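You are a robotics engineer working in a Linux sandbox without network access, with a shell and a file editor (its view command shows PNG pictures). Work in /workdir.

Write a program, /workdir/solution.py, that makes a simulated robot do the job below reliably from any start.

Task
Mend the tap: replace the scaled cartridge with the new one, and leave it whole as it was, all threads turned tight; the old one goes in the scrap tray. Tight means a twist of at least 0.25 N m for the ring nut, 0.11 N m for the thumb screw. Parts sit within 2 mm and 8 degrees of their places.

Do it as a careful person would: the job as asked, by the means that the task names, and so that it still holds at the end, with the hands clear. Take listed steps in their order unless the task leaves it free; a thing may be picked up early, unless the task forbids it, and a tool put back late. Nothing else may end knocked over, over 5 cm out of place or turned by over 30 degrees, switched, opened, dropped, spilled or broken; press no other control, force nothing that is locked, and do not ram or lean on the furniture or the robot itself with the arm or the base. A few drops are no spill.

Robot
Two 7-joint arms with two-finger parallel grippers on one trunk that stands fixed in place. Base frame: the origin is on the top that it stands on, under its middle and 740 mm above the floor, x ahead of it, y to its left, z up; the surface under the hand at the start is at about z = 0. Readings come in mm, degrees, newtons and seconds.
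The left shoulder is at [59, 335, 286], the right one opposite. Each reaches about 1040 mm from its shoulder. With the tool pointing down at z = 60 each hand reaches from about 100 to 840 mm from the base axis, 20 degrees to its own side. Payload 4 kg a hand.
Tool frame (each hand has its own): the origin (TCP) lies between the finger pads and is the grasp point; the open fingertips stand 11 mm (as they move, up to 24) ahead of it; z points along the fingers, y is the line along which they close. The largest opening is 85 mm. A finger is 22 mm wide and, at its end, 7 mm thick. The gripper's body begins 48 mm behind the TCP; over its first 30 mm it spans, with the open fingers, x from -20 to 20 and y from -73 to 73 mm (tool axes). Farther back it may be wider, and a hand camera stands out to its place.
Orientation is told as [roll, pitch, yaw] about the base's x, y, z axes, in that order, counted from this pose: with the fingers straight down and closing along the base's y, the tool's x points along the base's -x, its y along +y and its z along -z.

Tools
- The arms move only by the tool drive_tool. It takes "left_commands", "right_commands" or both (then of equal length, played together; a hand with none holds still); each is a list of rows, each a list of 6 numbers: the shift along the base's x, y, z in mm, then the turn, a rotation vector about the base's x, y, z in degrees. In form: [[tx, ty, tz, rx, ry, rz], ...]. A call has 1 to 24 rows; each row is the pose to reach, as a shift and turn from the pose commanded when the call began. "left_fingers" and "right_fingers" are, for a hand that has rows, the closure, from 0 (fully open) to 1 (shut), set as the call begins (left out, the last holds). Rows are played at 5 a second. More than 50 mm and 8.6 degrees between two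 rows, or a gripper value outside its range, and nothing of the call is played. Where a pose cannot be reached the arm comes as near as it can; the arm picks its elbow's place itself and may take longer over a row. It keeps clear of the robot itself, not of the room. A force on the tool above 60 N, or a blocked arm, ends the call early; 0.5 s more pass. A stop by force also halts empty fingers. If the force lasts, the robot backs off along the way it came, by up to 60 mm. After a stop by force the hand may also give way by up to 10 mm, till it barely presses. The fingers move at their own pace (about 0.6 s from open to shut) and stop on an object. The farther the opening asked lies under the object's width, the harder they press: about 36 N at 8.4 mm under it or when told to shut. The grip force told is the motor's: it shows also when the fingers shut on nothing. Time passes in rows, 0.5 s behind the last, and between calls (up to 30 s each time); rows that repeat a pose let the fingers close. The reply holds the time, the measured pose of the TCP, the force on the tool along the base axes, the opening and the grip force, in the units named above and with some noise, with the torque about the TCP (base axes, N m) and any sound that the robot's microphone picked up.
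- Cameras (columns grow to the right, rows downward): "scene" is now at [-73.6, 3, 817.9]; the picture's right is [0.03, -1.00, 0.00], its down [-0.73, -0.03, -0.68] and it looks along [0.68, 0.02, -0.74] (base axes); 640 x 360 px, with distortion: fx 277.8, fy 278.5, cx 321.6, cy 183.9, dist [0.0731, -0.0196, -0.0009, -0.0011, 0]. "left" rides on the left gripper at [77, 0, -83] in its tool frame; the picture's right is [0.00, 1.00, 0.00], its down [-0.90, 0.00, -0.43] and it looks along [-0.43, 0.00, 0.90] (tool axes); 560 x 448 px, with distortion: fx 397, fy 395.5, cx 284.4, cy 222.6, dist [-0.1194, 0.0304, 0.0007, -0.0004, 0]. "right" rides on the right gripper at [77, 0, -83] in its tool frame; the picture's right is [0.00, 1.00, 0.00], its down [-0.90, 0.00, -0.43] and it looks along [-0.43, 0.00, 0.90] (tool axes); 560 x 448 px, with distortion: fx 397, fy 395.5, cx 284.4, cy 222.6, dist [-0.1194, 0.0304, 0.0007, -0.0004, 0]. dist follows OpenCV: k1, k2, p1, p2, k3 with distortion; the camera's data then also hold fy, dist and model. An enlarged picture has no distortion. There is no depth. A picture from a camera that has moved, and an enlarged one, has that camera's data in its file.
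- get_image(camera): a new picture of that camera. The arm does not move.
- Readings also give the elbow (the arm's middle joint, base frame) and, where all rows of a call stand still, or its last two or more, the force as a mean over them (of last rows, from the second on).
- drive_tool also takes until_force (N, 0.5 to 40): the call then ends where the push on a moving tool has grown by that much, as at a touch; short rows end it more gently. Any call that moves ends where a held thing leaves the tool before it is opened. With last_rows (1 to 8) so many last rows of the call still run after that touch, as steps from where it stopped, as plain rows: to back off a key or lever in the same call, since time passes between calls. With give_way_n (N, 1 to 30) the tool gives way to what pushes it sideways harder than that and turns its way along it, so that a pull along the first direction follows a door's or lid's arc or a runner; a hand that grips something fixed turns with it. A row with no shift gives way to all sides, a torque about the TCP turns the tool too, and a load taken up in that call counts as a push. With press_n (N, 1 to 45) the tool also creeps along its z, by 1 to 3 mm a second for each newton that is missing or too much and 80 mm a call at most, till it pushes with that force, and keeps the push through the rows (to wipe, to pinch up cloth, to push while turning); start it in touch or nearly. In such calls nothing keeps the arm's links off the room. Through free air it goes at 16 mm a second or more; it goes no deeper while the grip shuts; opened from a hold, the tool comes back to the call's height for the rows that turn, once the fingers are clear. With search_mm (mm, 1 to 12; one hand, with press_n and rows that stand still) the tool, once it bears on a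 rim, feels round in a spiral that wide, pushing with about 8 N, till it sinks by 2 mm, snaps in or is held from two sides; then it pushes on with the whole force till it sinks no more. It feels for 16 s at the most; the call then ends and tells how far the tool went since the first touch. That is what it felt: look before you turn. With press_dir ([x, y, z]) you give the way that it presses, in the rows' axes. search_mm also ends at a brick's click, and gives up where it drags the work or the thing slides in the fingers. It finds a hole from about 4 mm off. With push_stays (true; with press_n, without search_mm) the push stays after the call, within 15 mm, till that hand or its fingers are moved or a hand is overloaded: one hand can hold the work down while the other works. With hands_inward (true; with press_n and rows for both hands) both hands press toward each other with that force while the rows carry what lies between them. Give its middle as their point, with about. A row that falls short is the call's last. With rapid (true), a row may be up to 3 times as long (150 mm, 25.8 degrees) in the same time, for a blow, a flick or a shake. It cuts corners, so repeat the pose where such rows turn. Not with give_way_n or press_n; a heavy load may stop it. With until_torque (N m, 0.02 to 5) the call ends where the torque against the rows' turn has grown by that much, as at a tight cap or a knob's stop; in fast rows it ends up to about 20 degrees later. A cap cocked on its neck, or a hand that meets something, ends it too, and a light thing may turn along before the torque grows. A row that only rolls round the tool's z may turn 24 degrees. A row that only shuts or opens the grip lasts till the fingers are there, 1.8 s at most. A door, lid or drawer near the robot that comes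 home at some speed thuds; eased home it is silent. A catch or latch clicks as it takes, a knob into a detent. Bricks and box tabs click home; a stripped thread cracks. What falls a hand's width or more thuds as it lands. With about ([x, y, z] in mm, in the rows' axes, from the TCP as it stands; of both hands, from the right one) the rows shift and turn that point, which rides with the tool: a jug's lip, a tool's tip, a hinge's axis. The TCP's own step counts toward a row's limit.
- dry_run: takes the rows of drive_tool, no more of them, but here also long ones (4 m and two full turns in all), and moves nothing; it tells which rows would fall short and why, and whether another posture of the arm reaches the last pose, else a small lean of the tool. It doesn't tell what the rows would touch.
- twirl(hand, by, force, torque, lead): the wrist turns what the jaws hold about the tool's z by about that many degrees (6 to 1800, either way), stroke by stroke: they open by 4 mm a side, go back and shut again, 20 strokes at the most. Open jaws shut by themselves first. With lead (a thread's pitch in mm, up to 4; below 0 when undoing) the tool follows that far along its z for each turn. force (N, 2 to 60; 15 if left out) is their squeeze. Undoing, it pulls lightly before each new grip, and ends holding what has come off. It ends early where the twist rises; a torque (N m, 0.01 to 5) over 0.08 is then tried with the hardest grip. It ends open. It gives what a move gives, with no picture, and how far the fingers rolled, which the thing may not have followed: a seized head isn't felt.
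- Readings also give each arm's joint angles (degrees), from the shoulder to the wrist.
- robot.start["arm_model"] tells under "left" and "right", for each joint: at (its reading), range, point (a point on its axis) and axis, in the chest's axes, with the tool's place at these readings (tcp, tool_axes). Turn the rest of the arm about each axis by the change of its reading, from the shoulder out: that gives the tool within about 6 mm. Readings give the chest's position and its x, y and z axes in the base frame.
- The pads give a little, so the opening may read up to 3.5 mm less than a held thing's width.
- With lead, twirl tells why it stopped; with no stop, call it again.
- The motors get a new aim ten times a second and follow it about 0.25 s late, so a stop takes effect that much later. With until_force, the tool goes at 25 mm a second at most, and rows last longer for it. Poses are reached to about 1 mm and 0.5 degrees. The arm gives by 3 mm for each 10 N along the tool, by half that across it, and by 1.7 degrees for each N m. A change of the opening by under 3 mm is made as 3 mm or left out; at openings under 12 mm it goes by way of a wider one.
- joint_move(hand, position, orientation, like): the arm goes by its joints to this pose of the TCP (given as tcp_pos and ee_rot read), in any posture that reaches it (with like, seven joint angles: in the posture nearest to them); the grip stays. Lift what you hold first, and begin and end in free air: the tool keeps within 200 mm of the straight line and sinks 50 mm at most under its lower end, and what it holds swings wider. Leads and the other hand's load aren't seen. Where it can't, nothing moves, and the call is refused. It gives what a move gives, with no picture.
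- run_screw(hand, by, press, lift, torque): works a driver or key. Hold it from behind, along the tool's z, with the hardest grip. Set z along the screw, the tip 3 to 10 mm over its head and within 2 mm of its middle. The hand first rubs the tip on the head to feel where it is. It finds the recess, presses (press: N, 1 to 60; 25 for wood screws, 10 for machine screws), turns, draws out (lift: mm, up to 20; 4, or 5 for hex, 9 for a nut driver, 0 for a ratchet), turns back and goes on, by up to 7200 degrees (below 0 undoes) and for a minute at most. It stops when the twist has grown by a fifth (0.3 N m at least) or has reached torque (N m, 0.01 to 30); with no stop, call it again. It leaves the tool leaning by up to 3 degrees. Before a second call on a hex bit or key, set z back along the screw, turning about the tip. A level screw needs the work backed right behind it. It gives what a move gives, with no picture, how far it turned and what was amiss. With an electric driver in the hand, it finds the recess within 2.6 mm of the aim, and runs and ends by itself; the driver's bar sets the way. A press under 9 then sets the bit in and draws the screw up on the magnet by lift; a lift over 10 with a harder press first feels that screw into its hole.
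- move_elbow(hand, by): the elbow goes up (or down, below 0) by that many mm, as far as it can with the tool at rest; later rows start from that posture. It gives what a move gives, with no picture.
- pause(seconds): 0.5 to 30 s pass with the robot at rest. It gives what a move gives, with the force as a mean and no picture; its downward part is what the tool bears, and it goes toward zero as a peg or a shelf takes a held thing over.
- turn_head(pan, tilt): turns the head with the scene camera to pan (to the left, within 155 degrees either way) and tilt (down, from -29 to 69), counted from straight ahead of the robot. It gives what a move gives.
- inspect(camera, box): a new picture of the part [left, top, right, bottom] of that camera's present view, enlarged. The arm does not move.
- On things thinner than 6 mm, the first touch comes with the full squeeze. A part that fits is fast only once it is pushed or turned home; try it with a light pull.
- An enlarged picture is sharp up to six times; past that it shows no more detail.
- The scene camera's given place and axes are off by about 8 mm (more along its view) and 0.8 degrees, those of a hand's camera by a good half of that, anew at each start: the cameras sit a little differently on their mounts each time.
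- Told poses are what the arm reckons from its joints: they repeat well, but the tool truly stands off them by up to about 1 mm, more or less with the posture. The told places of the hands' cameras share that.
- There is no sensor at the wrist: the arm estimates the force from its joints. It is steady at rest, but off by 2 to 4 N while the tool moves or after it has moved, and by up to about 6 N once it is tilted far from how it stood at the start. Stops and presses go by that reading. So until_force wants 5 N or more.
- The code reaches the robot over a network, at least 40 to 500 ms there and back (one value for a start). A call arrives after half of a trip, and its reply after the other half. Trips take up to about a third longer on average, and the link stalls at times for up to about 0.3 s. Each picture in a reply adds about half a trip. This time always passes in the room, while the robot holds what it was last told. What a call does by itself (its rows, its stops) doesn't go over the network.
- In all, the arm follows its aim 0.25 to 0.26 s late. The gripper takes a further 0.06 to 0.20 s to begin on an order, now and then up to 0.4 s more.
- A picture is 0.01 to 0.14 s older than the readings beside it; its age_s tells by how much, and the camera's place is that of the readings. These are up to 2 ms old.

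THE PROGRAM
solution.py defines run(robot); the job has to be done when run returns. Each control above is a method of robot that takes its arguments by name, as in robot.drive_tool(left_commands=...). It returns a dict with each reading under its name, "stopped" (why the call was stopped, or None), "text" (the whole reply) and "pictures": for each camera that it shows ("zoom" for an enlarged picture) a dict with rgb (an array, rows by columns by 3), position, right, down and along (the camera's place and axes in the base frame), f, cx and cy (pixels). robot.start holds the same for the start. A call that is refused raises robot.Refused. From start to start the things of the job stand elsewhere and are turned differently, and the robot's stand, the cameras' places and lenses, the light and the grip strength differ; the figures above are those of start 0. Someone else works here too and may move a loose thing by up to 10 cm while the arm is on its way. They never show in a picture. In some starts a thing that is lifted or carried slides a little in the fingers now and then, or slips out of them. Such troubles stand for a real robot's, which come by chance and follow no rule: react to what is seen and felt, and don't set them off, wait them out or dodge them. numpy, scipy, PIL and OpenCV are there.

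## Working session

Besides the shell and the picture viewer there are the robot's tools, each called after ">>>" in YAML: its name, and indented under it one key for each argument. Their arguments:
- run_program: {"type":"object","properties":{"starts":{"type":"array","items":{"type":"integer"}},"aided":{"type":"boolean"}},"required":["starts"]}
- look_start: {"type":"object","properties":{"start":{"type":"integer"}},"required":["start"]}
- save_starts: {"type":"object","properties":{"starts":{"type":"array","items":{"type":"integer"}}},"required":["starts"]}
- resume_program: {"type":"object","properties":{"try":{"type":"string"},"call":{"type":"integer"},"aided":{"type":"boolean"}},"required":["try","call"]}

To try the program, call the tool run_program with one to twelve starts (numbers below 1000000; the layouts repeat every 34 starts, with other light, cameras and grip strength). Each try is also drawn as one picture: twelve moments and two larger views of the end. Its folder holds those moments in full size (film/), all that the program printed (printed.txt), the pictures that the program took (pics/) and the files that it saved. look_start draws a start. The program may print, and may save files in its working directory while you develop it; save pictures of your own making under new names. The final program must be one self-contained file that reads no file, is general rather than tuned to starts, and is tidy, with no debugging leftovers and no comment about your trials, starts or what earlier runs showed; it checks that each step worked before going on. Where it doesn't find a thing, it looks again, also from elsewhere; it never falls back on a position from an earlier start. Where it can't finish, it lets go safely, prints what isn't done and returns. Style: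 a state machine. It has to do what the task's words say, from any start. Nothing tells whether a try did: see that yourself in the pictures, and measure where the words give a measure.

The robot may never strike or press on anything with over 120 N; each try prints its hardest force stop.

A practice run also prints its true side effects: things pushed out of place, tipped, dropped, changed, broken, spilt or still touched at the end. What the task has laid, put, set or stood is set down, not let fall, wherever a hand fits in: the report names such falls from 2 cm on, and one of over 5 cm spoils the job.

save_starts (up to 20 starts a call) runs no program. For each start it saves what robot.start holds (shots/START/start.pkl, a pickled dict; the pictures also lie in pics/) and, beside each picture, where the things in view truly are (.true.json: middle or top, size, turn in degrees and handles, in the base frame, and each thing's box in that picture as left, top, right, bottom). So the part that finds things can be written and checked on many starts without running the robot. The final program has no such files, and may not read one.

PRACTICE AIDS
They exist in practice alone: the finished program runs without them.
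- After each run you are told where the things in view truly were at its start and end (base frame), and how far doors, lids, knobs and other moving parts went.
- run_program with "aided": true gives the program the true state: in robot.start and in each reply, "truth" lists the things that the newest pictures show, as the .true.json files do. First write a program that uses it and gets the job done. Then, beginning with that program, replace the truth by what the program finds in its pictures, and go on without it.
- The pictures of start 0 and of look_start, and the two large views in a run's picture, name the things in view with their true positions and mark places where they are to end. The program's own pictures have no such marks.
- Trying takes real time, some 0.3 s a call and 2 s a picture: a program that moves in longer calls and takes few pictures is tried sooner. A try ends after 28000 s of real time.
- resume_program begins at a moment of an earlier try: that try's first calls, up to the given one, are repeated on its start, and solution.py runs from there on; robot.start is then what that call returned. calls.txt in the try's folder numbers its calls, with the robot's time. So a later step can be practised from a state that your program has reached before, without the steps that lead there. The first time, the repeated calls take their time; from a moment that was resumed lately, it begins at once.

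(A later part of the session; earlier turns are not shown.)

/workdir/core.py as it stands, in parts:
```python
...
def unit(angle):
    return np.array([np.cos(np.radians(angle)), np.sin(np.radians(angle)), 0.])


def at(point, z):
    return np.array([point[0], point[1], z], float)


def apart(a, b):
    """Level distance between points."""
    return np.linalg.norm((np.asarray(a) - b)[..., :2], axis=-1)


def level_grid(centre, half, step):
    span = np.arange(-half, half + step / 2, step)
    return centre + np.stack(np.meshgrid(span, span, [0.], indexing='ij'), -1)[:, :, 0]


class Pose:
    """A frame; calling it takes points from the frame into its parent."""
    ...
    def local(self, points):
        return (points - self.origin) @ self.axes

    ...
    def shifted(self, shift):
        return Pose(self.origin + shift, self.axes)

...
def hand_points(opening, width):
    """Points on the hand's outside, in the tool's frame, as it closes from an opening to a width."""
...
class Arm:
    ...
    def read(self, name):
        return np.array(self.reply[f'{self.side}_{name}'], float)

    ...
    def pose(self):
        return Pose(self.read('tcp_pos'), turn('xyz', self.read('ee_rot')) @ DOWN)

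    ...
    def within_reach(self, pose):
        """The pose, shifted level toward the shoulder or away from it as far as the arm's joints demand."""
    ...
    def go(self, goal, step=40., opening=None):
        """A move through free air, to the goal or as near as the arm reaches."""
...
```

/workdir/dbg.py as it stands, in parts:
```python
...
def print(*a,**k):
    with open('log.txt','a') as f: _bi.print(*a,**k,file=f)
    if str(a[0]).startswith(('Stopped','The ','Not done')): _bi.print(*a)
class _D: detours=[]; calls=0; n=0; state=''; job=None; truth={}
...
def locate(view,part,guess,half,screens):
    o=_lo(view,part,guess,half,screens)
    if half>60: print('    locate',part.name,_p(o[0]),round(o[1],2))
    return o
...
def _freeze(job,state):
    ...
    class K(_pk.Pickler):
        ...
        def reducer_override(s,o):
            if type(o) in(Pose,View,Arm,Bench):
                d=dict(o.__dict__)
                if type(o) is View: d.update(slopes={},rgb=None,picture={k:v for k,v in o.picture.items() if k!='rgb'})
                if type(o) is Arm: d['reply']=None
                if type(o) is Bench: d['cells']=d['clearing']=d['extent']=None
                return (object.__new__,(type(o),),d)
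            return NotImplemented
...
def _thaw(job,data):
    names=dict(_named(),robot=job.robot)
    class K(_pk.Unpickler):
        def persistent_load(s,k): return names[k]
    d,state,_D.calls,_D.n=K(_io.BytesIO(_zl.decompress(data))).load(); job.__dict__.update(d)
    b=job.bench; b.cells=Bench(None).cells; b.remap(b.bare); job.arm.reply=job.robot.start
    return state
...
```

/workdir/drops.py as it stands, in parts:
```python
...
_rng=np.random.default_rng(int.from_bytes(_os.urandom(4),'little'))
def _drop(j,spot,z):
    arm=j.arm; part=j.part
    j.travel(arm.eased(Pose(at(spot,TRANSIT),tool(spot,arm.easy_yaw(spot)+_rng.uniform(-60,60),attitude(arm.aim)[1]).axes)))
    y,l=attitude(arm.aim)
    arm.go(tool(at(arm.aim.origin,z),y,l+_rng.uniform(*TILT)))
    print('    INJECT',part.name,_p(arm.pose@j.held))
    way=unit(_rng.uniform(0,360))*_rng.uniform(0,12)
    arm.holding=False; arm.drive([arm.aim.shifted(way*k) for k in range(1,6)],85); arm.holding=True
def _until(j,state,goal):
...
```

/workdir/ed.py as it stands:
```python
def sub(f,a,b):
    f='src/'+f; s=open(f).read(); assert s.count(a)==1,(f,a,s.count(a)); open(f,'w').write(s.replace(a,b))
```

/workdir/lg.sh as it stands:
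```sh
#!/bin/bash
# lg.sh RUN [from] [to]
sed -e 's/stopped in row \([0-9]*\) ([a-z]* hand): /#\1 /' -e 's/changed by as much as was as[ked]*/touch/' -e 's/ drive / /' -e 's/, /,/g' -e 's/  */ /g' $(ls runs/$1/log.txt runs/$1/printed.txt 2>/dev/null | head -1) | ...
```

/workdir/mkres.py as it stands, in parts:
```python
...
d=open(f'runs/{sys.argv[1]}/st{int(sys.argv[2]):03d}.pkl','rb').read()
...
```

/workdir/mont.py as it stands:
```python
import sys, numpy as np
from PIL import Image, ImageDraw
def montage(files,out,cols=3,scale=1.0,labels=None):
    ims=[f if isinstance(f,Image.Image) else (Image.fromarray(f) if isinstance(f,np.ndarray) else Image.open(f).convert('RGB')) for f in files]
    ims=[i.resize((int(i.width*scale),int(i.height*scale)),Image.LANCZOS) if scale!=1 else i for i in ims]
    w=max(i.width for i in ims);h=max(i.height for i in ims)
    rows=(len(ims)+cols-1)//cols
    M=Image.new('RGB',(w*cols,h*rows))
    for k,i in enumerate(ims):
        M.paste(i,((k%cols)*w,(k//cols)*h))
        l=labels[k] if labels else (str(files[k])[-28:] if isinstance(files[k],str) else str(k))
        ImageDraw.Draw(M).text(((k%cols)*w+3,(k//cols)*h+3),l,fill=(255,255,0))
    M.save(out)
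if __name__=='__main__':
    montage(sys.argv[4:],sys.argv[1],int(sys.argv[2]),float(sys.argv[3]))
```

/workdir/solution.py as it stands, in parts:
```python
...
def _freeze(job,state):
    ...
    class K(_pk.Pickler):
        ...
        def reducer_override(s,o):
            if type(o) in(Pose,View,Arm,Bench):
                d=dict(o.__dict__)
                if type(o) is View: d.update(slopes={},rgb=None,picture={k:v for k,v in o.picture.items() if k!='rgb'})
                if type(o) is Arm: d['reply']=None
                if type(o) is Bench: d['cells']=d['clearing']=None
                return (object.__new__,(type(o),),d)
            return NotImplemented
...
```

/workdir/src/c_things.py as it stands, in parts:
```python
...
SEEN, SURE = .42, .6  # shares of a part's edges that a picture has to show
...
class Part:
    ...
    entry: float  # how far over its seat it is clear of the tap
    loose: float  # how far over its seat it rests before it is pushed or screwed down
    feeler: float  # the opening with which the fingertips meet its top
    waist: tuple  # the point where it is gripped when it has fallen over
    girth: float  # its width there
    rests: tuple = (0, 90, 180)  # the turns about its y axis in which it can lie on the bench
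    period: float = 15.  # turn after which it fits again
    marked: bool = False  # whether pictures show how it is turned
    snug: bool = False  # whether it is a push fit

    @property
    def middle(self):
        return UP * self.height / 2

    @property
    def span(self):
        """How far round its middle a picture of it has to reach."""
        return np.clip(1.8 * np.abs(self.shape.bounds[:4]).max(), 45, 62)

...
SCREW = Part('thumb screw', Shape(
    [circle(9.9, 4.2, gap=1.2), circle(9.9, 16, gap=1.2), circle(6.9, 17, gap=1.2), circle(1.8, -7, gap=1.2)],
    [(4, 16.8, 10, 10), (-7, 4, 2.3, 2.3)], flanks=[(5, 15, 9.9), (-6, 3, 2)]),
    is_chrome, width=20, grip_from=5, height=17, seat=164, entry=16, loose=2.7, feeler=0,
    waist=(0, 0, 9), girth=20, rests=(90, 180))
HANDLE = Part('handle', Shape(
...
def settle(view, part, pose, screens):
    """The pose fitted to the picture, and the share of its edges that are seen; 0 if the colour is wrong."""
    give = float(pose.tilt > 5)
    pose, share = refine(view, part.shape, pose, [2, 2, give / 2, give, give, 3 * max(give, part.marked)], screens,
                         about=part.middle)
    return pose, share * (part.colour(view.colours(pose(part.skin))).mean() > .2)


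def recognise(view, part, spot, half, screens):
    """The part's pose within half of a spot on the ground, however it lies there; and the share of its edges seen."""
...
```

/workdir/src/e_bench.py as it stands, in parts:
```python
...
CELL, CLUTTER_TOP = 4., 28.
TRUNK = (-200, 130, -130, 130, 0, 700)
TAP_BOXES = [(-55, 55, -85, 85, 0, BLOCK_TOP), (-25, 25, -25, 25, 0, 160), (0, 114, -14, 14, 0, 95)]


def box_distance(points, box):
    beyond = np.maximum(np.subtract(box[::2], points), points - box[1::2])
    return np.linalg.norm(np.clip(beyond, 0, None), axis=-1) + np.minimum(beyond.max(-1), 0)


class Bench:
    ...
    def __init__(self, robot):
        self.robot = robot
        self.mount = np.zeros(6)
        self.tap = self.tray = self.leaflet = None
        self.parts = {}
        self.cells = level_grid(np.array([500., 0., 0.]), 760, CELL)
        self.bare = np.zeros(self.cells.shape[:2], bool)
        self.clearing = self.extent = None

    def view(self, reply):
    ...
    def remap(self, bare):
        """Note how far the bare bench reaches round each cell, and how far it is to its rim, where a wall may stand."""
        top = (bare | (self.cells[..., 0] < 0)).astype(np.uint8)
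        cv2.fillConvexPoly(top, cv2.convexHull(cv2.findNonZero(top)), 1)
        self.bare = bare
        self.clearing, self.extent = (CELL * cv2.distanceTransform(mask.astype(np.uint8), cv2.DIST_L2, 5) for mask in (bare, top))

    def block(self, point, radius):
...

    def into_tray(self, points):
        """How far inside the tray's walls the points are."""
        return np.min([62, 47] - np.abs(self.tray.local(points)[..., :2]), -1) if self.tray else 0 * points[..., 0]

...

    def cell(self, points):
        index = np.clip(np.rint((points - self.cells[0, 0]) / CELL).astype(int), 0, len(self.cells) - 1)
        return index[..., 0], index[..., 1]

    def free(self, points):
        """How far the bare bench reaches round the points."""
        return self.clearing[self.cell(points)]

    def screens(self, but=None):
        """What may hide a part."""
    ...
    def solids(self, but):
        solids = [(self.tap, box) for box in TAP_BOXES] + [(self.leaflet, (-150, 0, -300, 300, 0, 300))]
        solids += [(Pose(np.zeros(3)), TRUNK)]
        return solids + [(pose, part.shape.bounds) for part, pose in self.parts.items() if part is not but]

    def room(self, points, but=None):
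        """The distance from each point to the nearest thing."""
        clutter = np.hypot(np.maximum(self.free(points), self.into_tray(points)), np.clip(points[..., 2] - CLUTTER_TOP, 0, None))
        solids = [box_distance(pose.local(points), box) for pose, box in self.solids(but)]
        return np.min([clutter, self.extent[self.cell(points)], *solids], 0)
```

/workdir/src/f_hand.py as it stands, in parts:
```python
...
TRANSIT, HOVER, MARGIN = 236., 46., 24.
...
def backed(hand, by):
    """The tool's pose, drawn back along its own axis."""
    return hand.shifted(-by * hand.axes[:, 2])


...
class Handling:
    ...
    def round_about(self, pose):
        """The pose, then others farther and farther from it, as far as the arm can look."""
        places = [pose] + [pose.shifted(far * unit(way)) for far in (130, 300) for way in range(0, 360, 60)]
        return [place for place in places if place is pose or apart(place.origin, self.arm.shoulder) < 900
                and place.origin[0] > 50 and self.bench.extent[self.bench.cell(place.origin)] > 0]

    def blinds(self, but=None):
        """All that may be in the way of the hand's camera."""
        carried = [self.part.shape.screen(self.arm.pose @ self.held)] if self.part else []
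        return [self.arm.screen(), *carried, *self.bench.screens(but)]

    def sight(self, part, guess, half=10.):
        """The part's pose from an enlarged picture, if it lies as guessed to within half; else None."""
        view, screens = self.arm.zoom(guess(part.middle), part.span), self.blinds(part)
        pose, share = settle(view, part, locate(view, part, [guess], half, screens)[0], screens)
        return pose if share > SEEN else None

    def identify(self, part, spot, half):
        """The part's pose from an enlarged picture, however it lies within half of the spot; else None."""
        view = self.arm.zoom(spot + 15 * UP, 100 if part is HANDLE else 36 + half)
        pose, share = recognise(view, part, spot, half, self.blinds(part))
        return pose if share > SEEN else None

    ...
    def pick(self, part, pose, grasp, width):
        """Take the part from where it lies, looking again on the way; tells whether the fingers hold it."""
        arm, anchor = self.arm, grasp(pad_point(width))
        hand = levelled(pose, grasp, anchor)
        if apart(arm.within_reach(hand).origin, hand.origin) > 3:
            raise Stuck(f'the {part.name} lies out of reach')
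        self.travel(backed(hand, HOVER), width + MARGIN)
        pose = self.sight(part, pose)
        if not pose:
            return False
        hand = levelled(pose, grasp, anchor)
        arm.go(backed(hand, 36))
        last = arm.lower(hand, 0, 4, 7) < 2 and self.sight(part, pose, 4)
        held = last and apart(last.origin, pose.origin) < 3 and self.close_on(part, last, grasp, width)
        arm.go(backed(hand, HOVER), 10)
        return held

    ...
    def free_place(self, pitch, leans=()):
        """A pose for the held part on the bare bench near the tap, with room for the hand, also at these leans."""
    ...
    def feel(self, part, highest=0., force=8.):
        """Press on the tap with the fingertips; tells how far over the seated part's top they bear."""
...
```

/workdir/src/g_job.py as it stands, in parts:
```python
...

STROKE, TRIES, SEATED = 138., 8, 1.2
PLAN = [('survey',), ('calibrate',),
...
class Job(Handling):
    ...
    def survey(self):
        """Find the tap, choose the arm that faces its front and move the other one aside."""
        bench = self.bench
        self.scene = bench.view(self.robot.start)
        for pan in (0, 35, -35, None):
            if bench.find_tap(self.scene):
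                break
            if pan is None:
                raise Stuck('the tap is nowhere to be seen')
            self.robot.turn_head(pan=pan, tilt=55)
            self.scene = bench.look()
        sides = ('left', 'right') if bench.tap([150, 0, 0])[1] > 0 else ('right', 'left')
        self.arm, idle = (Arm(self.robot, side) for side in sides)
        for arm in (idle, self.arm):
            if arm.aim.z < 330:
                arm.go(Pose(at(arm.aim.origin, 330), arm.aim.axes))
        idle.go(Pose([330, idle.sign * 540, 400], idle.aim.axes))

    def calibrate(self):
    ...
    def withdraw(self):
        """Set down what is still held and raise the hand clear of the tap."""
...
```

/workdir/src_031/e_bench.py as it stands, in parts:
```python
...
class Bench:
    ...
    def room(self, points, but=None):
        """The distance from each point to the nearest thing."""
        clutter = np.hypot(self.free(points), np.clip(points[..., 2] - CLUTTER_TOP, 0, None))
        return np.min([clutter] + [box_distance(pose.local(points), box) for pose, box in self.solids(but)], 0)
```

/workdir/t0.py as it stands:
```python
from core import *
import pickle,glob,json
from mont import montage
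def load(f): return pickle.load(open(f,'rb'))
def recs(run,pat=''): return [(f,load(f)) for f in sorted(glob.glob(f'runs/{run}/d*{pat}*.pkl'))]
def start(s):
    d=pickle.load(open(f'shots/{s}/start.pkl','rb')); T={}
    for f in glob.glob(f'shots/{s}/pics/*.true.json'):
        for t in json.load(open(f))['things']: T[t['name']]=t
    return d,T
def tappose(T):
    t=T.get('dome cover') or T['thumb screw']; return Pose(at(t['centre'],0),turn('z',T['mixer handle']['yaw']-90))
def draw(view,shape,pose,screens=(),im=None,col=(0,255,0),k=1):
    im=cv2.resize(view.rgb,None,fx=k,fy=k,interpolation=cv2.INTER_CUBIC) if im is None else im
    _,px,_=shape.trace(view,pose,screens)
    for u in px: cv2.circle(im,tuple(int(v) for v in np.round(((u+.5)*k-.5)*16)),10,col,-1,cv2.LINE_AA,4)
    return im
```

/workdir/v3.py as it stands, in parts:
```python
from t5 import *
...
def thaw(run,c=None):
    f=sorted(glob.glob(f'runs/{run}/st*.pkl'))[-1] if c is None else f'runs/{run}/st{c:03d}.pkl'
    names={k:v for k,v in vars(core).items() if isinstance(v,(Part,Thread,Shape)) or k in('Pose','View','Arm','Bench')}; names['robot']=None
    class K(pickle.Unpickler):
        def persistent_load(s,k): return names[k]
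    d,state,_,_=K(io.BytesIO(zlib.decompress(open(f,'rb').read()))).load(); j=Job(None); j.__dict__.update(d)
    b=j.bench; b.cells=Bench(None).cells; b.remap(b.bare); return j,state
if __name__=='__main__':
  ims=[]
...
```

View /workdir/o.png

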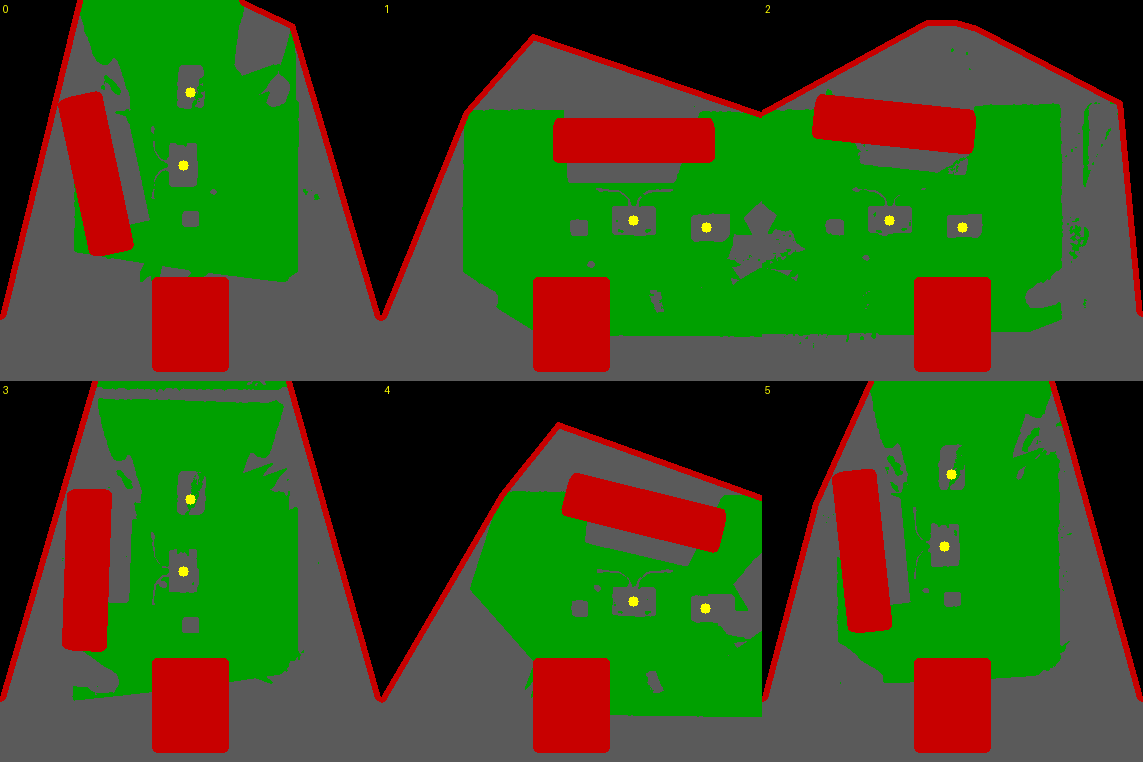

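```bash
cd /workdir && python3 - <<'E'
from t0 import *
from PIL import Image
ims=[np.array(Image.open(f).convert('RGB')) for f in (sorted(glob.glob('runs/031_start8/film/*'))[2],sorted(glob.glob('runs/033_start39/film/*'))[2],sorted(glob.glob('runs/033_start36/film/*'))[2],'start0/pics/000_scene.png')]
ims=[cv2.resize(i,(640,360)) for i in ims]
montage(ims,'o.png',2,1)
print([ (s,np.round(start(s)[0]['left_tcp_pos']).tolist(),np.round(start(s)[0]['right_tcp_pos']).tolist()) for s in range(0,8)])
E
```

```text
[(0, [424.0, 178.0, 358.0], [351.0, -136.0, 427.0]), (1, [429.0, 166.0, 343.0], [417.0, -194.0, 384.0]), (2, [413.0, 549.0, 341.0], [376.0, 3.0, 339.0]), (3, [355.0, 121.0, 437.0], [359.0, -110.0, 372.0]), (4, [327.0, 187.0, 426.0], [345.0, -150.0, 395.0]), (5, [392.0, 240.0, 360.0], [345.0, -151.0, 438.0]), (6, [427.0, 171.0, 334.0], [341.0, -158.0, 400.0]), (7, [395.0, 590.0, 345.0], [375.0, 29.0, 314.0])]
```

View /workdir/o.png

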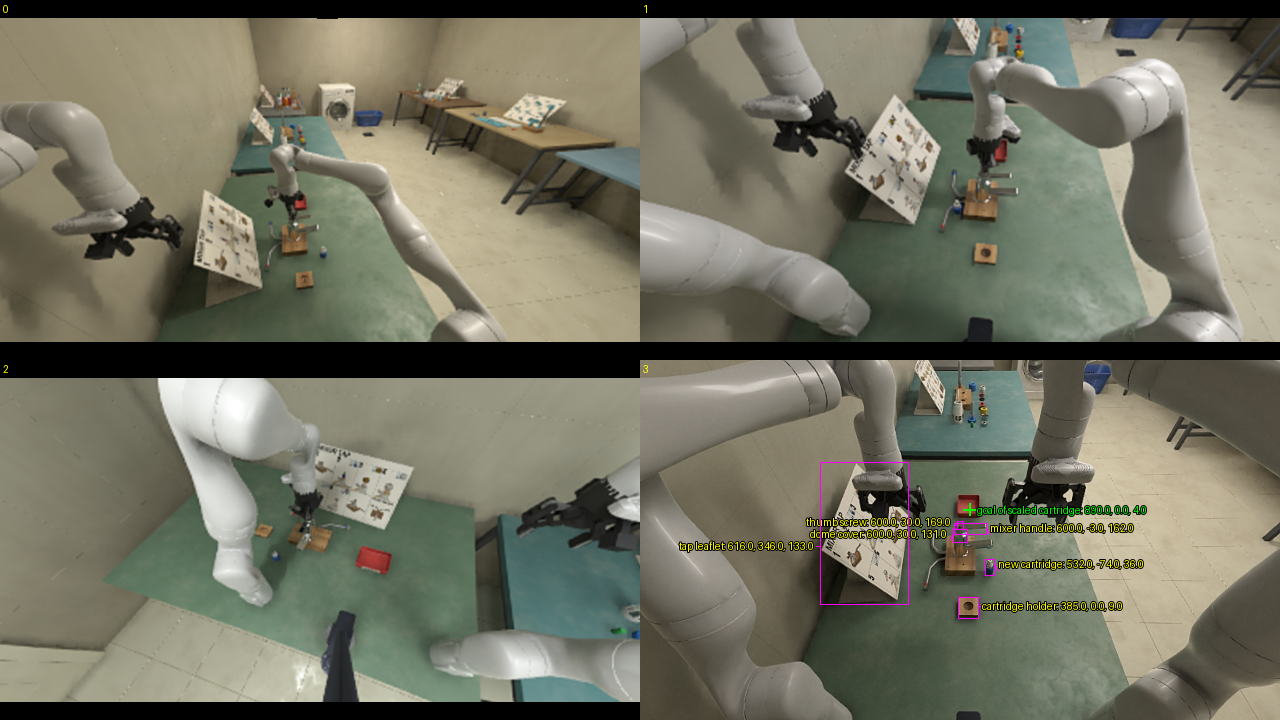

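```bash
cd /workdir && python3 - <<'E'
from ed import sub
sub('g_job.py','''        idle.go(Pose([330, idle.sign * 540, 400], idle.aim.axes))
''','''        x, y = 300, idle.shoulder[1]
        idle.go(Pose([x, y, 420], idle.aim.axes))
        bench.body += [(0, x + 110, y - 110, y + 110, 300, 900), (0, 130, y - 70, y + 70, 0, 900)]
''')
sub('e_bench.py','''        self.clearing = self.extent = None
''','''        self.clearing = self.back = None
        self.body = [TRUNK]
''')
sub('e_bench.py','''        """Note how far the bare bench reaches round each cell, and how far it is to its rim, where a wall may stand."""
        top = (bare | (self.cells[..., 0] < 0)).astype(np.uint8)
        cv2.fillConvexPoly(top, cv2.convexHull(cv2.findNonZero(top)), 1)
        self.bare = bare
        self.clearing, self.extent = (CELL * cv2.distanceTransform(mask.astype(np.uint8), cv2.DIST_L2, 5) for mask in (bare, top))
''','''        """Note how far the bare bench reaches round each cell, and behind the tap, where a wall may stand."""
        self.bare = bare
        self.clearing = CELL * cv2.distanceTransform(bare.astype(np.uint8), cv2.DIST_L2, 5)
        self.back = self.tap.local(self.cells[self.clearing > 20])[:, 0].min(initial=-200) - 20
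''')
sub('e_bench.py','''    def cell(self, points):
        index = np.clip(np.rint((points - self.cells[0, 0]) / CELL).astype(int), 0, len(self.cells) - 1)
        return index[..., 0], index[..., 1]

    def free(self, points):
        """How far the bare bench reaches round the points."""
        return self.clearing[self.cell(points)]
''','''    def free(self, points):
        """How far the bare bench reaches round the points."""
        index = np.clip(np.rint((points - self.cells[0, 0]) / CELL).astype(int), 0, len(self.cells) - 1)
        return self.clearing[index[..., 0], index[..., 1]]
''')
sub('e_bench.py','''        solids = [box_distance(pose.local(points), box) for pose, box in self.solids(but)]
        return np.min([clutter, self.extent[self.cell(points)], *solids], 0)''','''        return np.min([clutter] + [box_distance(pose.local(points), box) for pose, box in self.solids(but)], 0)''')
sub('e_bench.py','''        solids += [(Pose(np.zeros(3)), TRUNK)]
''','''        solids += [(self.tap, (-2000, self.back, -2000, 2000, 0, 2000))] + [(Pose(np.zeros(3)), box) for box in self.body]
''')
sub('f_hand.py','''        places = [pose] + [pose.shifted(far * unit(way)) for far in (130, 300) for way in range(0, 360, 60)]
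        return [place for place in places if place is pose or apart(place.origin, self.arm.shoulder) < 900
                and place.origin[0] > 50 and self.bench.extent[self.bench.cell(place.origin)] > 0]
''','''        places = [pose.shifted(far * unit(way)) for far, step in ((130, 90), (300, 60), (480, 45)) for way in range(0, 360, step)]
        return [pose] + [place for place in places if 150 < apart(place.origin, self.arm.shoulder) < 880
                         and place.origin[0] > 50 and self.bench.room(at(place.origin, 300)) > 0]
''')
s=open('dbg.py').read().replace("d['cells']=d['clearing']=d['extent']=None","d['cells']=d['clearing']=None").replace("b=job.bench; b.cells","b=job.bench; b.__dict__.setdefault('body',[TRUNK,(0,410,-job.arm.sign*335-110,-job.arm.sign*335+110,300,900)]); b.cells"); open('dbg.py','w').write(s)
s=open('v3.py').read().replace("b=j.bench; b.cells","b=j.bench; b.__dict__.setdefault('body',[TRUNK]); b.cells"); s=s[:s.index("if __name__")]; open('v3.py','w').write(s)
E
./build.sh -n; python3 - <<'E'
from v3 import *
for run in sorted(glob.glob('runs/03[13]_*')):
    j,_=thaw(run[5:]); print(run[5:],round(j.bench.back),j.arm.shoulder.round(),end=' | ')
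E
python3 mkres.py 036_start33 305
cat > exp.py <<'E'
E
./build.sh dbg.py res.py drops.py exp.py
```

```text
031_start1 -430 [  60. -330.  286.] | 031_start15 -440 [  60. -330.  286.] | 031_start21 -443 [  60. -330.  286.] | 031_start33 -445 [  60. -330.  286.] | 031_start6 -439 [  60. -330.  286.] | 031_start8 -435 [  60. -330.  286.] | 031_start9 -446 [  60. -330.  286.] | 033_start34 -442 [  60. -330.  286.] | 033_start36 -466 [ 60. 330. 286.] | 033_start39 -442 [  60. -330.  286.] | 033_start49 -444 [  60. -330.  286.] | 
```

>>> resume_program:
  try: "036_start33"
  call: 305
  aided: true

```text
start 33: the program ran to its end; ended at 1212 s after 267 calls; force stops 1, the hardest at 69 N; side effects: none; picture: runs/037_start33/film.png
truly, at the start (base frame, mm): new cartridge middle [206.0, -81.0, 36.0], turned -75.0 degrees; mixer handle middle [347.0, -250.0, 162.0], turned -90.0 degrees; dome cover middle [380.0, -250.0, 131.0], turned -90.0 degrees; thumb screw middle [380.0, -250.0, 169.0], turned -90.0 degrees; scrap top [350.0, -540.0, 4.0], turned -90.0 degrees; scrap tray middle [350.0, -540.0, 15.0], turned -90.0 degrees; cartridge holder middle [350.0, -35.0, 9.0], turned -90.0 degrees
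truly, at the end (base frame, mm): mixer handle middle [347.0, -250.0, 160.0], turned -90.0 degrees; dome cover middle [380.0, -250.0, 131.0], turned -126.0 degrees; thumb screw middle [762.0, 85.0, 10.0], turned 160.0 degrees; scaled cartridge middle [346.0, -533.0, 39.0], turned -140.0 degrees; scrap top [350.0, -540.0, 4.0], turned -90.0 degrees; tap leaflet middle [734.0, -218.0, 133.0], turned -90.0 degrees; cartridge holder middle [350.0, -35.0, 9.0], turned -90.0 degrees
Stopped: the arm did not get through (stopped in row 6 (right hand): the force on the tool passed its limit at 69 N (the readings are from after the stop); the commanded pose is now the measured one).
Not done: tighten the thumb screw; check
detours: ['fetch the handle>stand_up', 'stand up the handle>stand_up', 'stand up the handle>fetch', 'fetch the handle>stand_up', 'stand up the handle>stand_up', 'stand up the handle>stand_up', 'stand up the handle>park', 'park the handle>put_on', 'put on the handle>fetch', 'fetch the handle>put_on', 'tighten the thumb screw>fetch', 'fetch the thumb screw>fetch', 'fetch the thumb screw>fetch', 'fetch the thumb screw>fetch']
```

```bash
cd /workdir && r=$(ls runs | tail -1); ./lg.sh $r | grep -v '^ locate\|^ tray' | cut -c1-150 | head -80
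```

```text
== fetch the handle c305 t666 j[80.0,12.0,-12.0,139.0,87.0,39.0,-135.0]
 strays [[251.0,95.0,-0.0],[351.0,-406.0,-0.0],[342.0,-182.0,36.0]]
 identify [262.0,112.0,-0.0] [263.0,112.3,19.1] y-125.7 t176.6 [0.62,0.82] true [243.0,85.0,9.0] y143.0 t176
 identify [263.0,112.0,-0.0] [262.8,112.4,18.8] y-126.7 t176.7 [0.69,0.83] true [243.0,85.0,9.0] y143.0 t176
 sight [262.9,112.4,18.3] y-126.5 t177.8 [0.76] true [243.0,85.0,9.0] y143.0 t176
 sight [263.2,112.5,19.8] y-127.2 t178.4 [0.8] true [243.0,85.0,9.0] y143.0 t176
 close True 19.8 36.0 [-126.2,2.3] ([49.03,0.79,5.15],[-179.1,-3.6,-0.0])
== stand up the handle c320 t695 j[57.0,36.0,-14.0,109.0,16.0,35.0,-28.0]
 held [49.33,-0.14,10.49] [-179.3,-7.8,0.0] => [453.9,-8.9,54.3] y-89.6 t171.7 [0.35,0.71] true [455.0,-45.0,48.0] y-179.0 t169
 [710] p[456.5,-59.3,27.4] r[0.2,4.5,-88.7] F[-0.7,-0.5,0.5] w19.8 #11 touch 
 sight [455.1,-9.3,20.0] y-89.6 t177.1 [0.75] true [455.0,-44.0,9.0] y-180.0 t176
 close True 19.8 35.9 [-89.9,58.8] ([31.21,-0.1,56.18],[179.9,-61.7,-0.0])
== stand up the handle c333 t719 j[-38.0,82.0,-58.0,113.0,5.0,14.0,100.0]
 held [31.19,0.23,56.25] [-178.7,-61.9,0.8] => [455.2,-30.6,59.0] y138.9 t89.6 [0.74,0.77] true [455.6,-76.5,93.0] y-179.0 t89
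 [738] p[455.0,-31.1,82.5] r[0.0,-28.3,-89.6] F[-1.5,-0.3,1.2] w19.8 #12 touch 
 sight None [0.1] true [458.0,-106.0,9.0] y-177.0 t176
 close False 42.2 0.0 [-89.8,58.0] False
== fetch the handle c348 t750 j[-37.0,62.0,-49.0,115.0,-38.0,26.0,132.0]
 strays [[359.0,-426.0,-0.0],[324.0,-34.0,-0.0],[372.0,-165.0,36.0],[430.0,-259.0,36.0],[436.0,-172.0,-0.0],[463.0,-91.0,-0.0]]
 identify [457.0,-72.0,-0.0] [456.3,-71.6,19.2] y-86.3 t177.2 [0.8,0.84] true [458.0,-106.0,9.0] y-177.0 t176
 identify [456.0,-72.0,-0.0] [456.7,-71.8,19.2] y-86.8 t175.8 [0.55,0.76] true [458.0,-106.0,9.0] y-177.0 t176
 sight [456.5,-71.4,18.4] y-87.5 t177.4 [0.83] true [458.0,-106.0,9.0] y-177.0 t176
 [780] p[457.8,-120.1,29.5] r[0.2,1.7,-87.4] F[-2.6,1.1,1.9] w42.2 #11 touch 
 [782] p[457.9,-120.5,26.1] r[0.1,1.6,-87.4] F[-2.4,-0.2,0.8] w42.9 #3 touch 
 sight [456.7,-71.9,18.9] y-87.4 t177.8 [0.86] true [458.0,-106.0,9.0] y-177.0 t176
 close True 19.8 36.0 [-87.5,1.8] ([48.29,-0.09,7.3],[179.9,-3.3,-0.0])
== stand up the handle c366 t787 j[29.0,37.0,5.0,105.0,-7.0,38.0,72.0]
 held [48.66,-0.13,5.88] [179.4,-2.7,-0.1] => [455.1,-8.9,60.9] y-89.6 t176.6 [0.8,0.8] true [455.0,-44.0,51.0] y180.0 t174
 [800] p[455.1,-57.4,27.4] r[0.1,-0.9,-90.3] F[-1.0,0.4,0.0] w19.8 #11 touch 
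 sight [456.8,-9.9,20.4] y-89.5 t176.7 [0.71] true [456.0,-44.0,9.0] y179.0 t176
 close True 19.8 36.3 [-89.5,58.4] ([31.56,0.08,55.9],[-179.9,-61.6,0.0])
== stand up the handle c378 t808 j[-37.0,80.0,-55.0,112.0,-8.0,15.0,111.0]
 held [32.17,0.7,54.82] [-179.5,-62.9,0.0] => [455.8,-29.1,59.2] y116.4 t88.9 [0.75,0.81] true [456.0,-76.5,92.0] y-180.0 t89
 [826] p[454.6,-33.8,83.2] r[0.2,-27.1,-90.0] F[-1.0,-0.2,0.1] w19.8 #12 touch 
 sight [456.1,-31.5,19.7] y-152.2 t91.1 [0.64] true [454.0,-44.0,52.0] y-180.0 t90
 close True 19.8 35.7 [-90.2,59.1] ([-32.75,1.68,56.26],[2.0,-32.0,-180.0])
== stand up the handle c391 t835 j[-36.0,71.0,-56.0,115.0,-26.0,16.0,122.0]
== park the handle c391 t835 j[-36.0,71.0,-56.0,115.0,-26.0,16.0,122.0]
 held [-12.93,3.8,56.33] [5.2,-57.9,-178.6] => [457.0,-23.5,28.5] y92.7 t26.0 [0.46,0.52] true [452.8,-40.5,51.0] y178.0 t1
 [852] p[431.1,-20.0,27.7] r[0.2,-57.2,-93.8] F[-2.8,-0.2,2.6] w19.8 #10 touch 
 [853] p[431.8,-17.9,28.1] r[-0.4,-57.2,-93.4] F[-2.2,-0.8,0.8] w19.8 #3 touch 
 sight None [0.19] true [419.2,-87.5,13.0] y177.0 t0
 strays [[356.0,-430.0,-0.0],[324.0,-34.0,-0.0],[348.0,-215.0,36.0],[372.0,-166.0,36.0],[431.0,-267.0,36.0],[422.0,-55.0,-0.0]]
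 identify [419.0,-88.0,-0.0] [419.1,-87.1,-0.1] y88.3 t0.0 [0.76,0.67] true [419.2,-87.5,13.0] y177.0 t0
 identify [419.0,-87.0,-0.0] [419.3,-86.6,-0.1] y86.4 t0.0 [0.67,0.52] true [419.2,-87.5,13.0] y177.0 t0
== put on the handle c410 t872 j[50.0,33.0,4.0,74.0,-2.0,73.0,44.0]
== fetch the handle c410 t872 j[50.0,33.0,4.0,74.0,-2.0,73.0,44.0]
 strays [[192.0,-5.0,-0.0],[324.0,-34.0,-0.0],[364.0,-167.0,36.0],[429.0,-270.0,36.0],[424.0,-56.0,-0.0]]
 identify [419.0,-87.0,-0.0] [419.0,-87.1,-0.1] y87.9 t0.0 [0.82,0.75] true [419.2,-87.5,13.0] y177.0 t0
 identify [419.0,-87.0,-0.0] [419.3,-86.6,-0.1] y86.5 t0.0 [0.68,0.53] true [419.2,-87.5,13.0] y177.0 t0
 sight [419.1,-87.0,-0.1] y85.9 t0.0 [0.78] true [419.2,-87.5,13.0] y177.0 t0
 sight [418.9,-86.8,-0.1] y85.4 t0.0 [0.83] true [419.2,-87.5,13.0] y177.0 t0
 close True 38.1 35.5 [85.6,-5.0] ([0.95,-0.0,26.81],[179.4,-4.7,-180.0])
== put on the handle c427 t912 j[40.0,34.0,14.0,111.0,-21.0,35.0,-106.0]
 held [0.74,0.03,26.36] [-178.8,-4.9,179.8] => [380.0,-248.9,209.5] y-178.3 t0.0 [0.71,0.75] true [379.5,-249.4,222.0] y-89.0 t0
 [924] p[382.2,-249.4,175.3] r[-0.1,-4.9,178.6] F[0.1,0.2,1.8] w38.1 #13 touch 
 held [0.66,0.06,26.39] [-178.7,-4.9,179.6] => [380.6,-249.4,149.0] y179.9 t0.0 [0.75,0.75] true [380.5,-249.6,162.0] y-91.0 t0
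== tighten the thumb screw c434 t928 j[19.0,16.0,8.0,115.0,-4.0,54.0,-10.0]
 [938] 8 p[380.1,-249.4,193.7] r[0.2,0.1,-179.8] F[-0.3,0.1,0.8] w0.0 
 feel thumb screw (8,) -11.1
== fetch the thumb screw c441 t939 j[20.0,10.0,8.0,115.0,-2.0,56.0,-12.0]
 strays [[157.0,-274.0,-0.0],[188.0,-106.0,-0.0],[344.0,-312.0,36.0],[371.0,-195.0,36.0]]
 identify [310.0,-240.0,-0.0] None [0.0,0.0,0.0,0.0] true [762.0,85.0,10.0] y160.0 t90
 identify [371.0,-195.0,36.0] None [0.0,0.0,0.0,0.0] true [762.0,85.0,10.0] y160.0 t90
 identify [344.0,-312.0,36.0] None [0.01,0.02,0.0,0.09] true [762.0,85.0,10.0] y160.0 t90
 identify [157.0,-274.0,-0.0] [151.3,-242.7,9.9] y-83.9 t90.4 [0.44,0.1,0.43,0.17] true [762.0,85.0,10.0] y160.0 t90
 identify [152.0,-251.0,-0.0] None [0.01,0.01,0.01,0.01] true [762.0,85.0,10.0] y160.0 t90
 identify [188.0,-106.0,-0.0] None [0.22,0.13,0.2,0.14] true [762.0,85.0,10.0] y160.0 t90
 strays [[286.0,-562.0,-0.0],[388.0,-293.0,36.0],[396.0,-192.0,36.0],[487.0,-281.0,-0.0],[500.0,-392.0,-0.0],[502.0,-100.0,-0.0]]
 identify [487.0,-281.0,-0.0] None [0.17,0.02,0.16,0.07] true [762.0,85.0,10.0] y160.0 t90
 identify [396.0,-192.0,36.0] None [0.22,0.11,0.32,0.12] true [762.0,85.0,10.0] y160.0 t90
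 identify [388.0,-293.0,36.0] None [0.0,0.01,0.0,0.01] true [762.0,85.0,10.0] y160.0 t90
 identify [500.0,-392.0,-0.0] [499.1,-382.3,9.7] y90.3 t89.8 [0.42,0.13,0.41,0.2] true [762.0,85.0,10.0] y160.0 t90
 identify [499.0,-391.0,-0.0] None [0.35,0.27,0.37,0.32] true [762.0,85.0,10.0] y160.0 t90
 identify [454.0,-176.0,-0.0] None [0.17,0.11,0.22,0.17] true [762.0,85.0,10.0] y160.0 t90
 strays [[174.0,-37.0,-0.0],[322.0,-30.0,-0.0],[357.0,-167.0,36.0],[425.0,-246.0,36.0],[455.0,-264.0,-0.0],[480.0,-274.0,-0.0]]
 identify [357.0,-167.0,36.0] None [0.27,0.24,0.25,0.29] true [762.0,85.0,10.0] y160.0 t90
 identify [322.0,-30.0,-0.0] None [0.31,0.1,0.45,0.23] true [762.0,85.0,10.0] y160.0 t90
 identify [425.0,-246.0,36.0] None [0.3,0.13,0.2,0.25] true [762.0,85.0,10.0] y160.0 t90
 identify [455.0,-264.0,-0.0] None [0.18,0.11,0.24,0.17] true [762.0,85.0,10.0] y160.0 t90
```

```bash
cd /workdir && ./lg.sh 037_start33 | grep -v '^ locate\|^ tray\|^ strays\|\] None \[' | sed 's/ true .*//' | cut -c1-170 | tail -28
```

```text
 held [0.74,0.03,26.36] [-178.8,-4.9,179.8] => [380.0,-248.9,209.5] y-178.3 t0.0 [0.71,0.75]
 [924] p[382.2,-249.4,175.3] r[-0.1,-4.9,178.6] F[0.1,0.2,1.8] w38.1 #13 touch 
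 held [0.66,0.06,26.39] [-178.7,-4.9,179.6] => [380.6,-249.4,149.0] y179.9 t0.0 [0.75,0.75]
== tighten the thumb screw c434 t928 j[19.0,16.0,8.0,115.0,-4.0,54.0,-10.0]
 [938] 8 p[380.1,-249.4,193.7] r[0.2,0.1,-179.8] F[-0.3,0.1,0.8] w0.0 
 feel thumb screw (8,) -11.1
== fetch the thumb screw c441 t939 j[20.0,10.0,8.0,115.0,-2.0,56.0,-12.0]
 identify [157.0,-274.0,-0.0] [151.3,-242.7,9.9] y-83.9 t90.4 [0.44,0.1,0.43,0.17]
 identify [500.0,-392.0,-0.0] [499.1,-382.3,9.7] y90.3 t89.8 [0.42,0.13,0.41,0.2]
 identify [-11.0,-223.0,-0.0] [-39.5,-194.9,9.4] y94.3 t89.7 [0.48,0.13,0.48,0.15]
 identify [724.0,-336.0,-0.0] [714.7,-332.1,18.5] y179.5 t154.8 [0.34,0.32,0.34,0.48]
 identify [502.0,-104.0,-0.0] [498.2,-94.5,9.4] y91.3 t88.9 [0.45,0.2,0.44,0.48]
 identify [498.0,-103.0,-0.0] [498.6,-116.4,10.1] y-90.5 t88.5 [0.43,0.28,0.47,0.38]
 sight None [0.3]
== fetch the thumb screw c522 t1109 j[26.0,40.0,0.0,96.0,-2.0,43.0,65.0]
 identify [587.0,-126.0,-0.0] [587.7,-125.6,16.6] y179.6 t179.4 [0.53,0.58,0.53,0.53]
 identify [588.0,-126.0,-0.0] [590.4,-131.1,8.4] y-47.6 t79.6 [0.42,0.28,0.69,0.38]
 sight None [0.15]
== fetch the thumb screw c533 t1132 j[27.0,37.0,-2.0,109.0,38.0,19.0,116.0]
 identify [590.0,-99.0,-0.0] [603.3,-98.9,9.7] y-4.0 t88.9 [0.59,0.4,0.56,0.55]
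 sight None [0.21]
== fetch the thumb screw c548 t1165 j[48.0,40.0,17.0,112.0,63.0,10.0,78.0]
 identify [655.0,-111.0,-0.0] [665.8,-116.3,9.9] y87.8 t90.2 [0.62,0.42]
 identify [666.0,-108.0,-0.0] [667.0,-127.0,9.9] y75.9 t90.8 [0.59,0.49,0.58,0.49]
 [1205] p[652.0,-170.2,98.6] r[8.4,57.2,-97.3] F[-4.6,1.2,2.8] w44.8 #6 passed its limit at 69 N (the 
Stopped: the arm did not get through (#6 the force on the tool passed its limit at 69 N (the readings are from after the stop); the commanded pose is now the measured one
Not done: tighten the thumb screw; check
END {'new cartridge': '[381.0,-250.0,129.0] y-90.0 t0','mixer handle': '[380.5,-250.0,160.0] y-90.0 t4','dome cover': '[380.0,-250.0,131.0] y-126.0 t0','thumb screw': '[7
```

```bash
cd /workdir && python3 - <<'E'
from ed import sub
sub('c_things.py','''    snug: bool = False  # whether it is a push fit
''','''    snug: bool = False  # whether it is a push fit
    proof: float = SEEN  # the share of its edges that a picture has to show
''')
sub('c_things.py','''    waist=(0, 0, 9), girth=20, rests=(90, 180))''','''    waist=(0, 0, 9), girth=20, rests=(90, 180), proof=.55)''')
sub('f_hand.py','''        pose, share = settle(view, part, locate(view, part, [guess], half, screens)[0], screens)
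        return pose if share > SEEN else None''','''        pose, share = settle(view, part, locate(view, part, [guess], half, screens)[0], screens)
        return pose if share > SEEN else None''')
sub('f_hand.py','''        pose, share = recognise(view, part, spot, half, self.blinds(part))
        return pose if share > SEEN else None''','''        pose, share = recognise(view, part, spot, half, self.blinds(part))
        return pose if share > part.proof and self.bench.open_ground(pose(part.middle)) else None''')
sub('e_bench.py','''    def into_tray(self, points):''','''    def open_ground(self, point):
        """Whether a part can lie at the point: not under the leaflet, nor off the bench."""
        return box_distance(self.leaflet.local(at(point, 10)), LEAFLET) > 0 and self.free(level_grid(point, 100, 20)).max() > 20

    def into_tray(self, points):''')
sub('e_bench.py','''[(self.leaflet, (-150, 0, -300, 300, 0, 300))]''','''[(self.leaflet, LEAFLET)]''')
sub('e_bench.py','''TRUNK = (-200, 130, -130, 130, 0, 700)
''','''TRUNK = (-200, 130, -130, 130, 0, 700)
LEAFLET = (-150, 0, -300, 300, 0, 300)
''')
sub('f_hand.py','''        if apart(arm.within_reach(hand).origin, hand.origin) > 3:
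''','''        hover = backed(hand, HOVER)(hand_points(width + MARGIN, width))
        if apart(arm.within_reach(hand).origin, hand.origin) > 3 or self.bench.room(hover, part).min() < -5:
''')
sub('g_job.py','STROKE, TRIES, SEATED = 138., 8, 1.2','STROKE, TRIES, SEATED = 138., 12, 1.2')
E
python3 mkres.py 031_start8 344
cat > exp.py <<'E'
TILT=(-10,40)
def EXPERIMENT(j):
    res=[]
    for k in range(5):
        try:
            j.high[SCREW]=2.7; _until(j,('take_off',SCREW),('take_off',SCREW))
            _drop(j,j.free_place(0).origin,_rng.uniform(55,90)); t0=j.arm.reply['clock']
            n=_until(j,('recover',SCREW),('put_on',SCREW)); h=j.feel(SCREW,8)
            res.append(f"ok {n} {j.arm.reply['clock']-t0:.0f}s {h:.1f}")
        except (Stuck,j.robot.Refused) as e:
            res.append(f'FAIL c{_D.calls} {e}'); j.withdraw(); break
    _bi.print(res)
E
./build.sh dbg.py res.py drops.py exp.py
```

```text
(no output)
```

>>> resume_program:
  try: "031_start8"
  call: 344
  aided: true

```text
start 8: the program ran to its end; ended at 1138 s after 135 calls; force stops 0; side effects: none; picture: runs/038_start8/film.png
truly, at the start (base frame, mm): new cartridge middle [492.0, -90.0, 36.0], turned -67.0 degrees; mixer handle middle [600.0, -3.0, 162.0], turned 0.0 degrees; dome cover middle [600.0, 30.0, 131.0], turned 0.0 degrees; thumb screw middle [600.0, 30.0, 169.0], turned 0.0 degrees; scrap top [890.0, 0.0, 4.0], turned 0.0 degrees; cartridge holder middle [385.0, 0.0, 9.0], turned 0.0 degrees; tap leaflet middle [565.0, 298.0, 133.0], turned 12.0 degrees
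truly, at the end (base frame, mm): new cartridge middle [601.0, 30.0, 129.0], turned 0.0 degrees; mixer handle middle [601.0, -3.0, 160.0], turned 0.0 degrees; dome cover middle [600.0, 30.0, 131.0], turned 13.0 degrees; thumb screw middle [462.0, -121.0, 10.0], turned 67.0 degrees; scaled cartridge middle [891.0, 11.0, 39.0], turned -15.0 degrees; scrap top [890.0, 0.0, 4.0], turned 0.0 degrees; tap leaflet middle [565.0, 298.0, 133.0], turned 12.0 degrees
['FAIL c474 the thumb screw is nowhere to be seen']
detours: []
```

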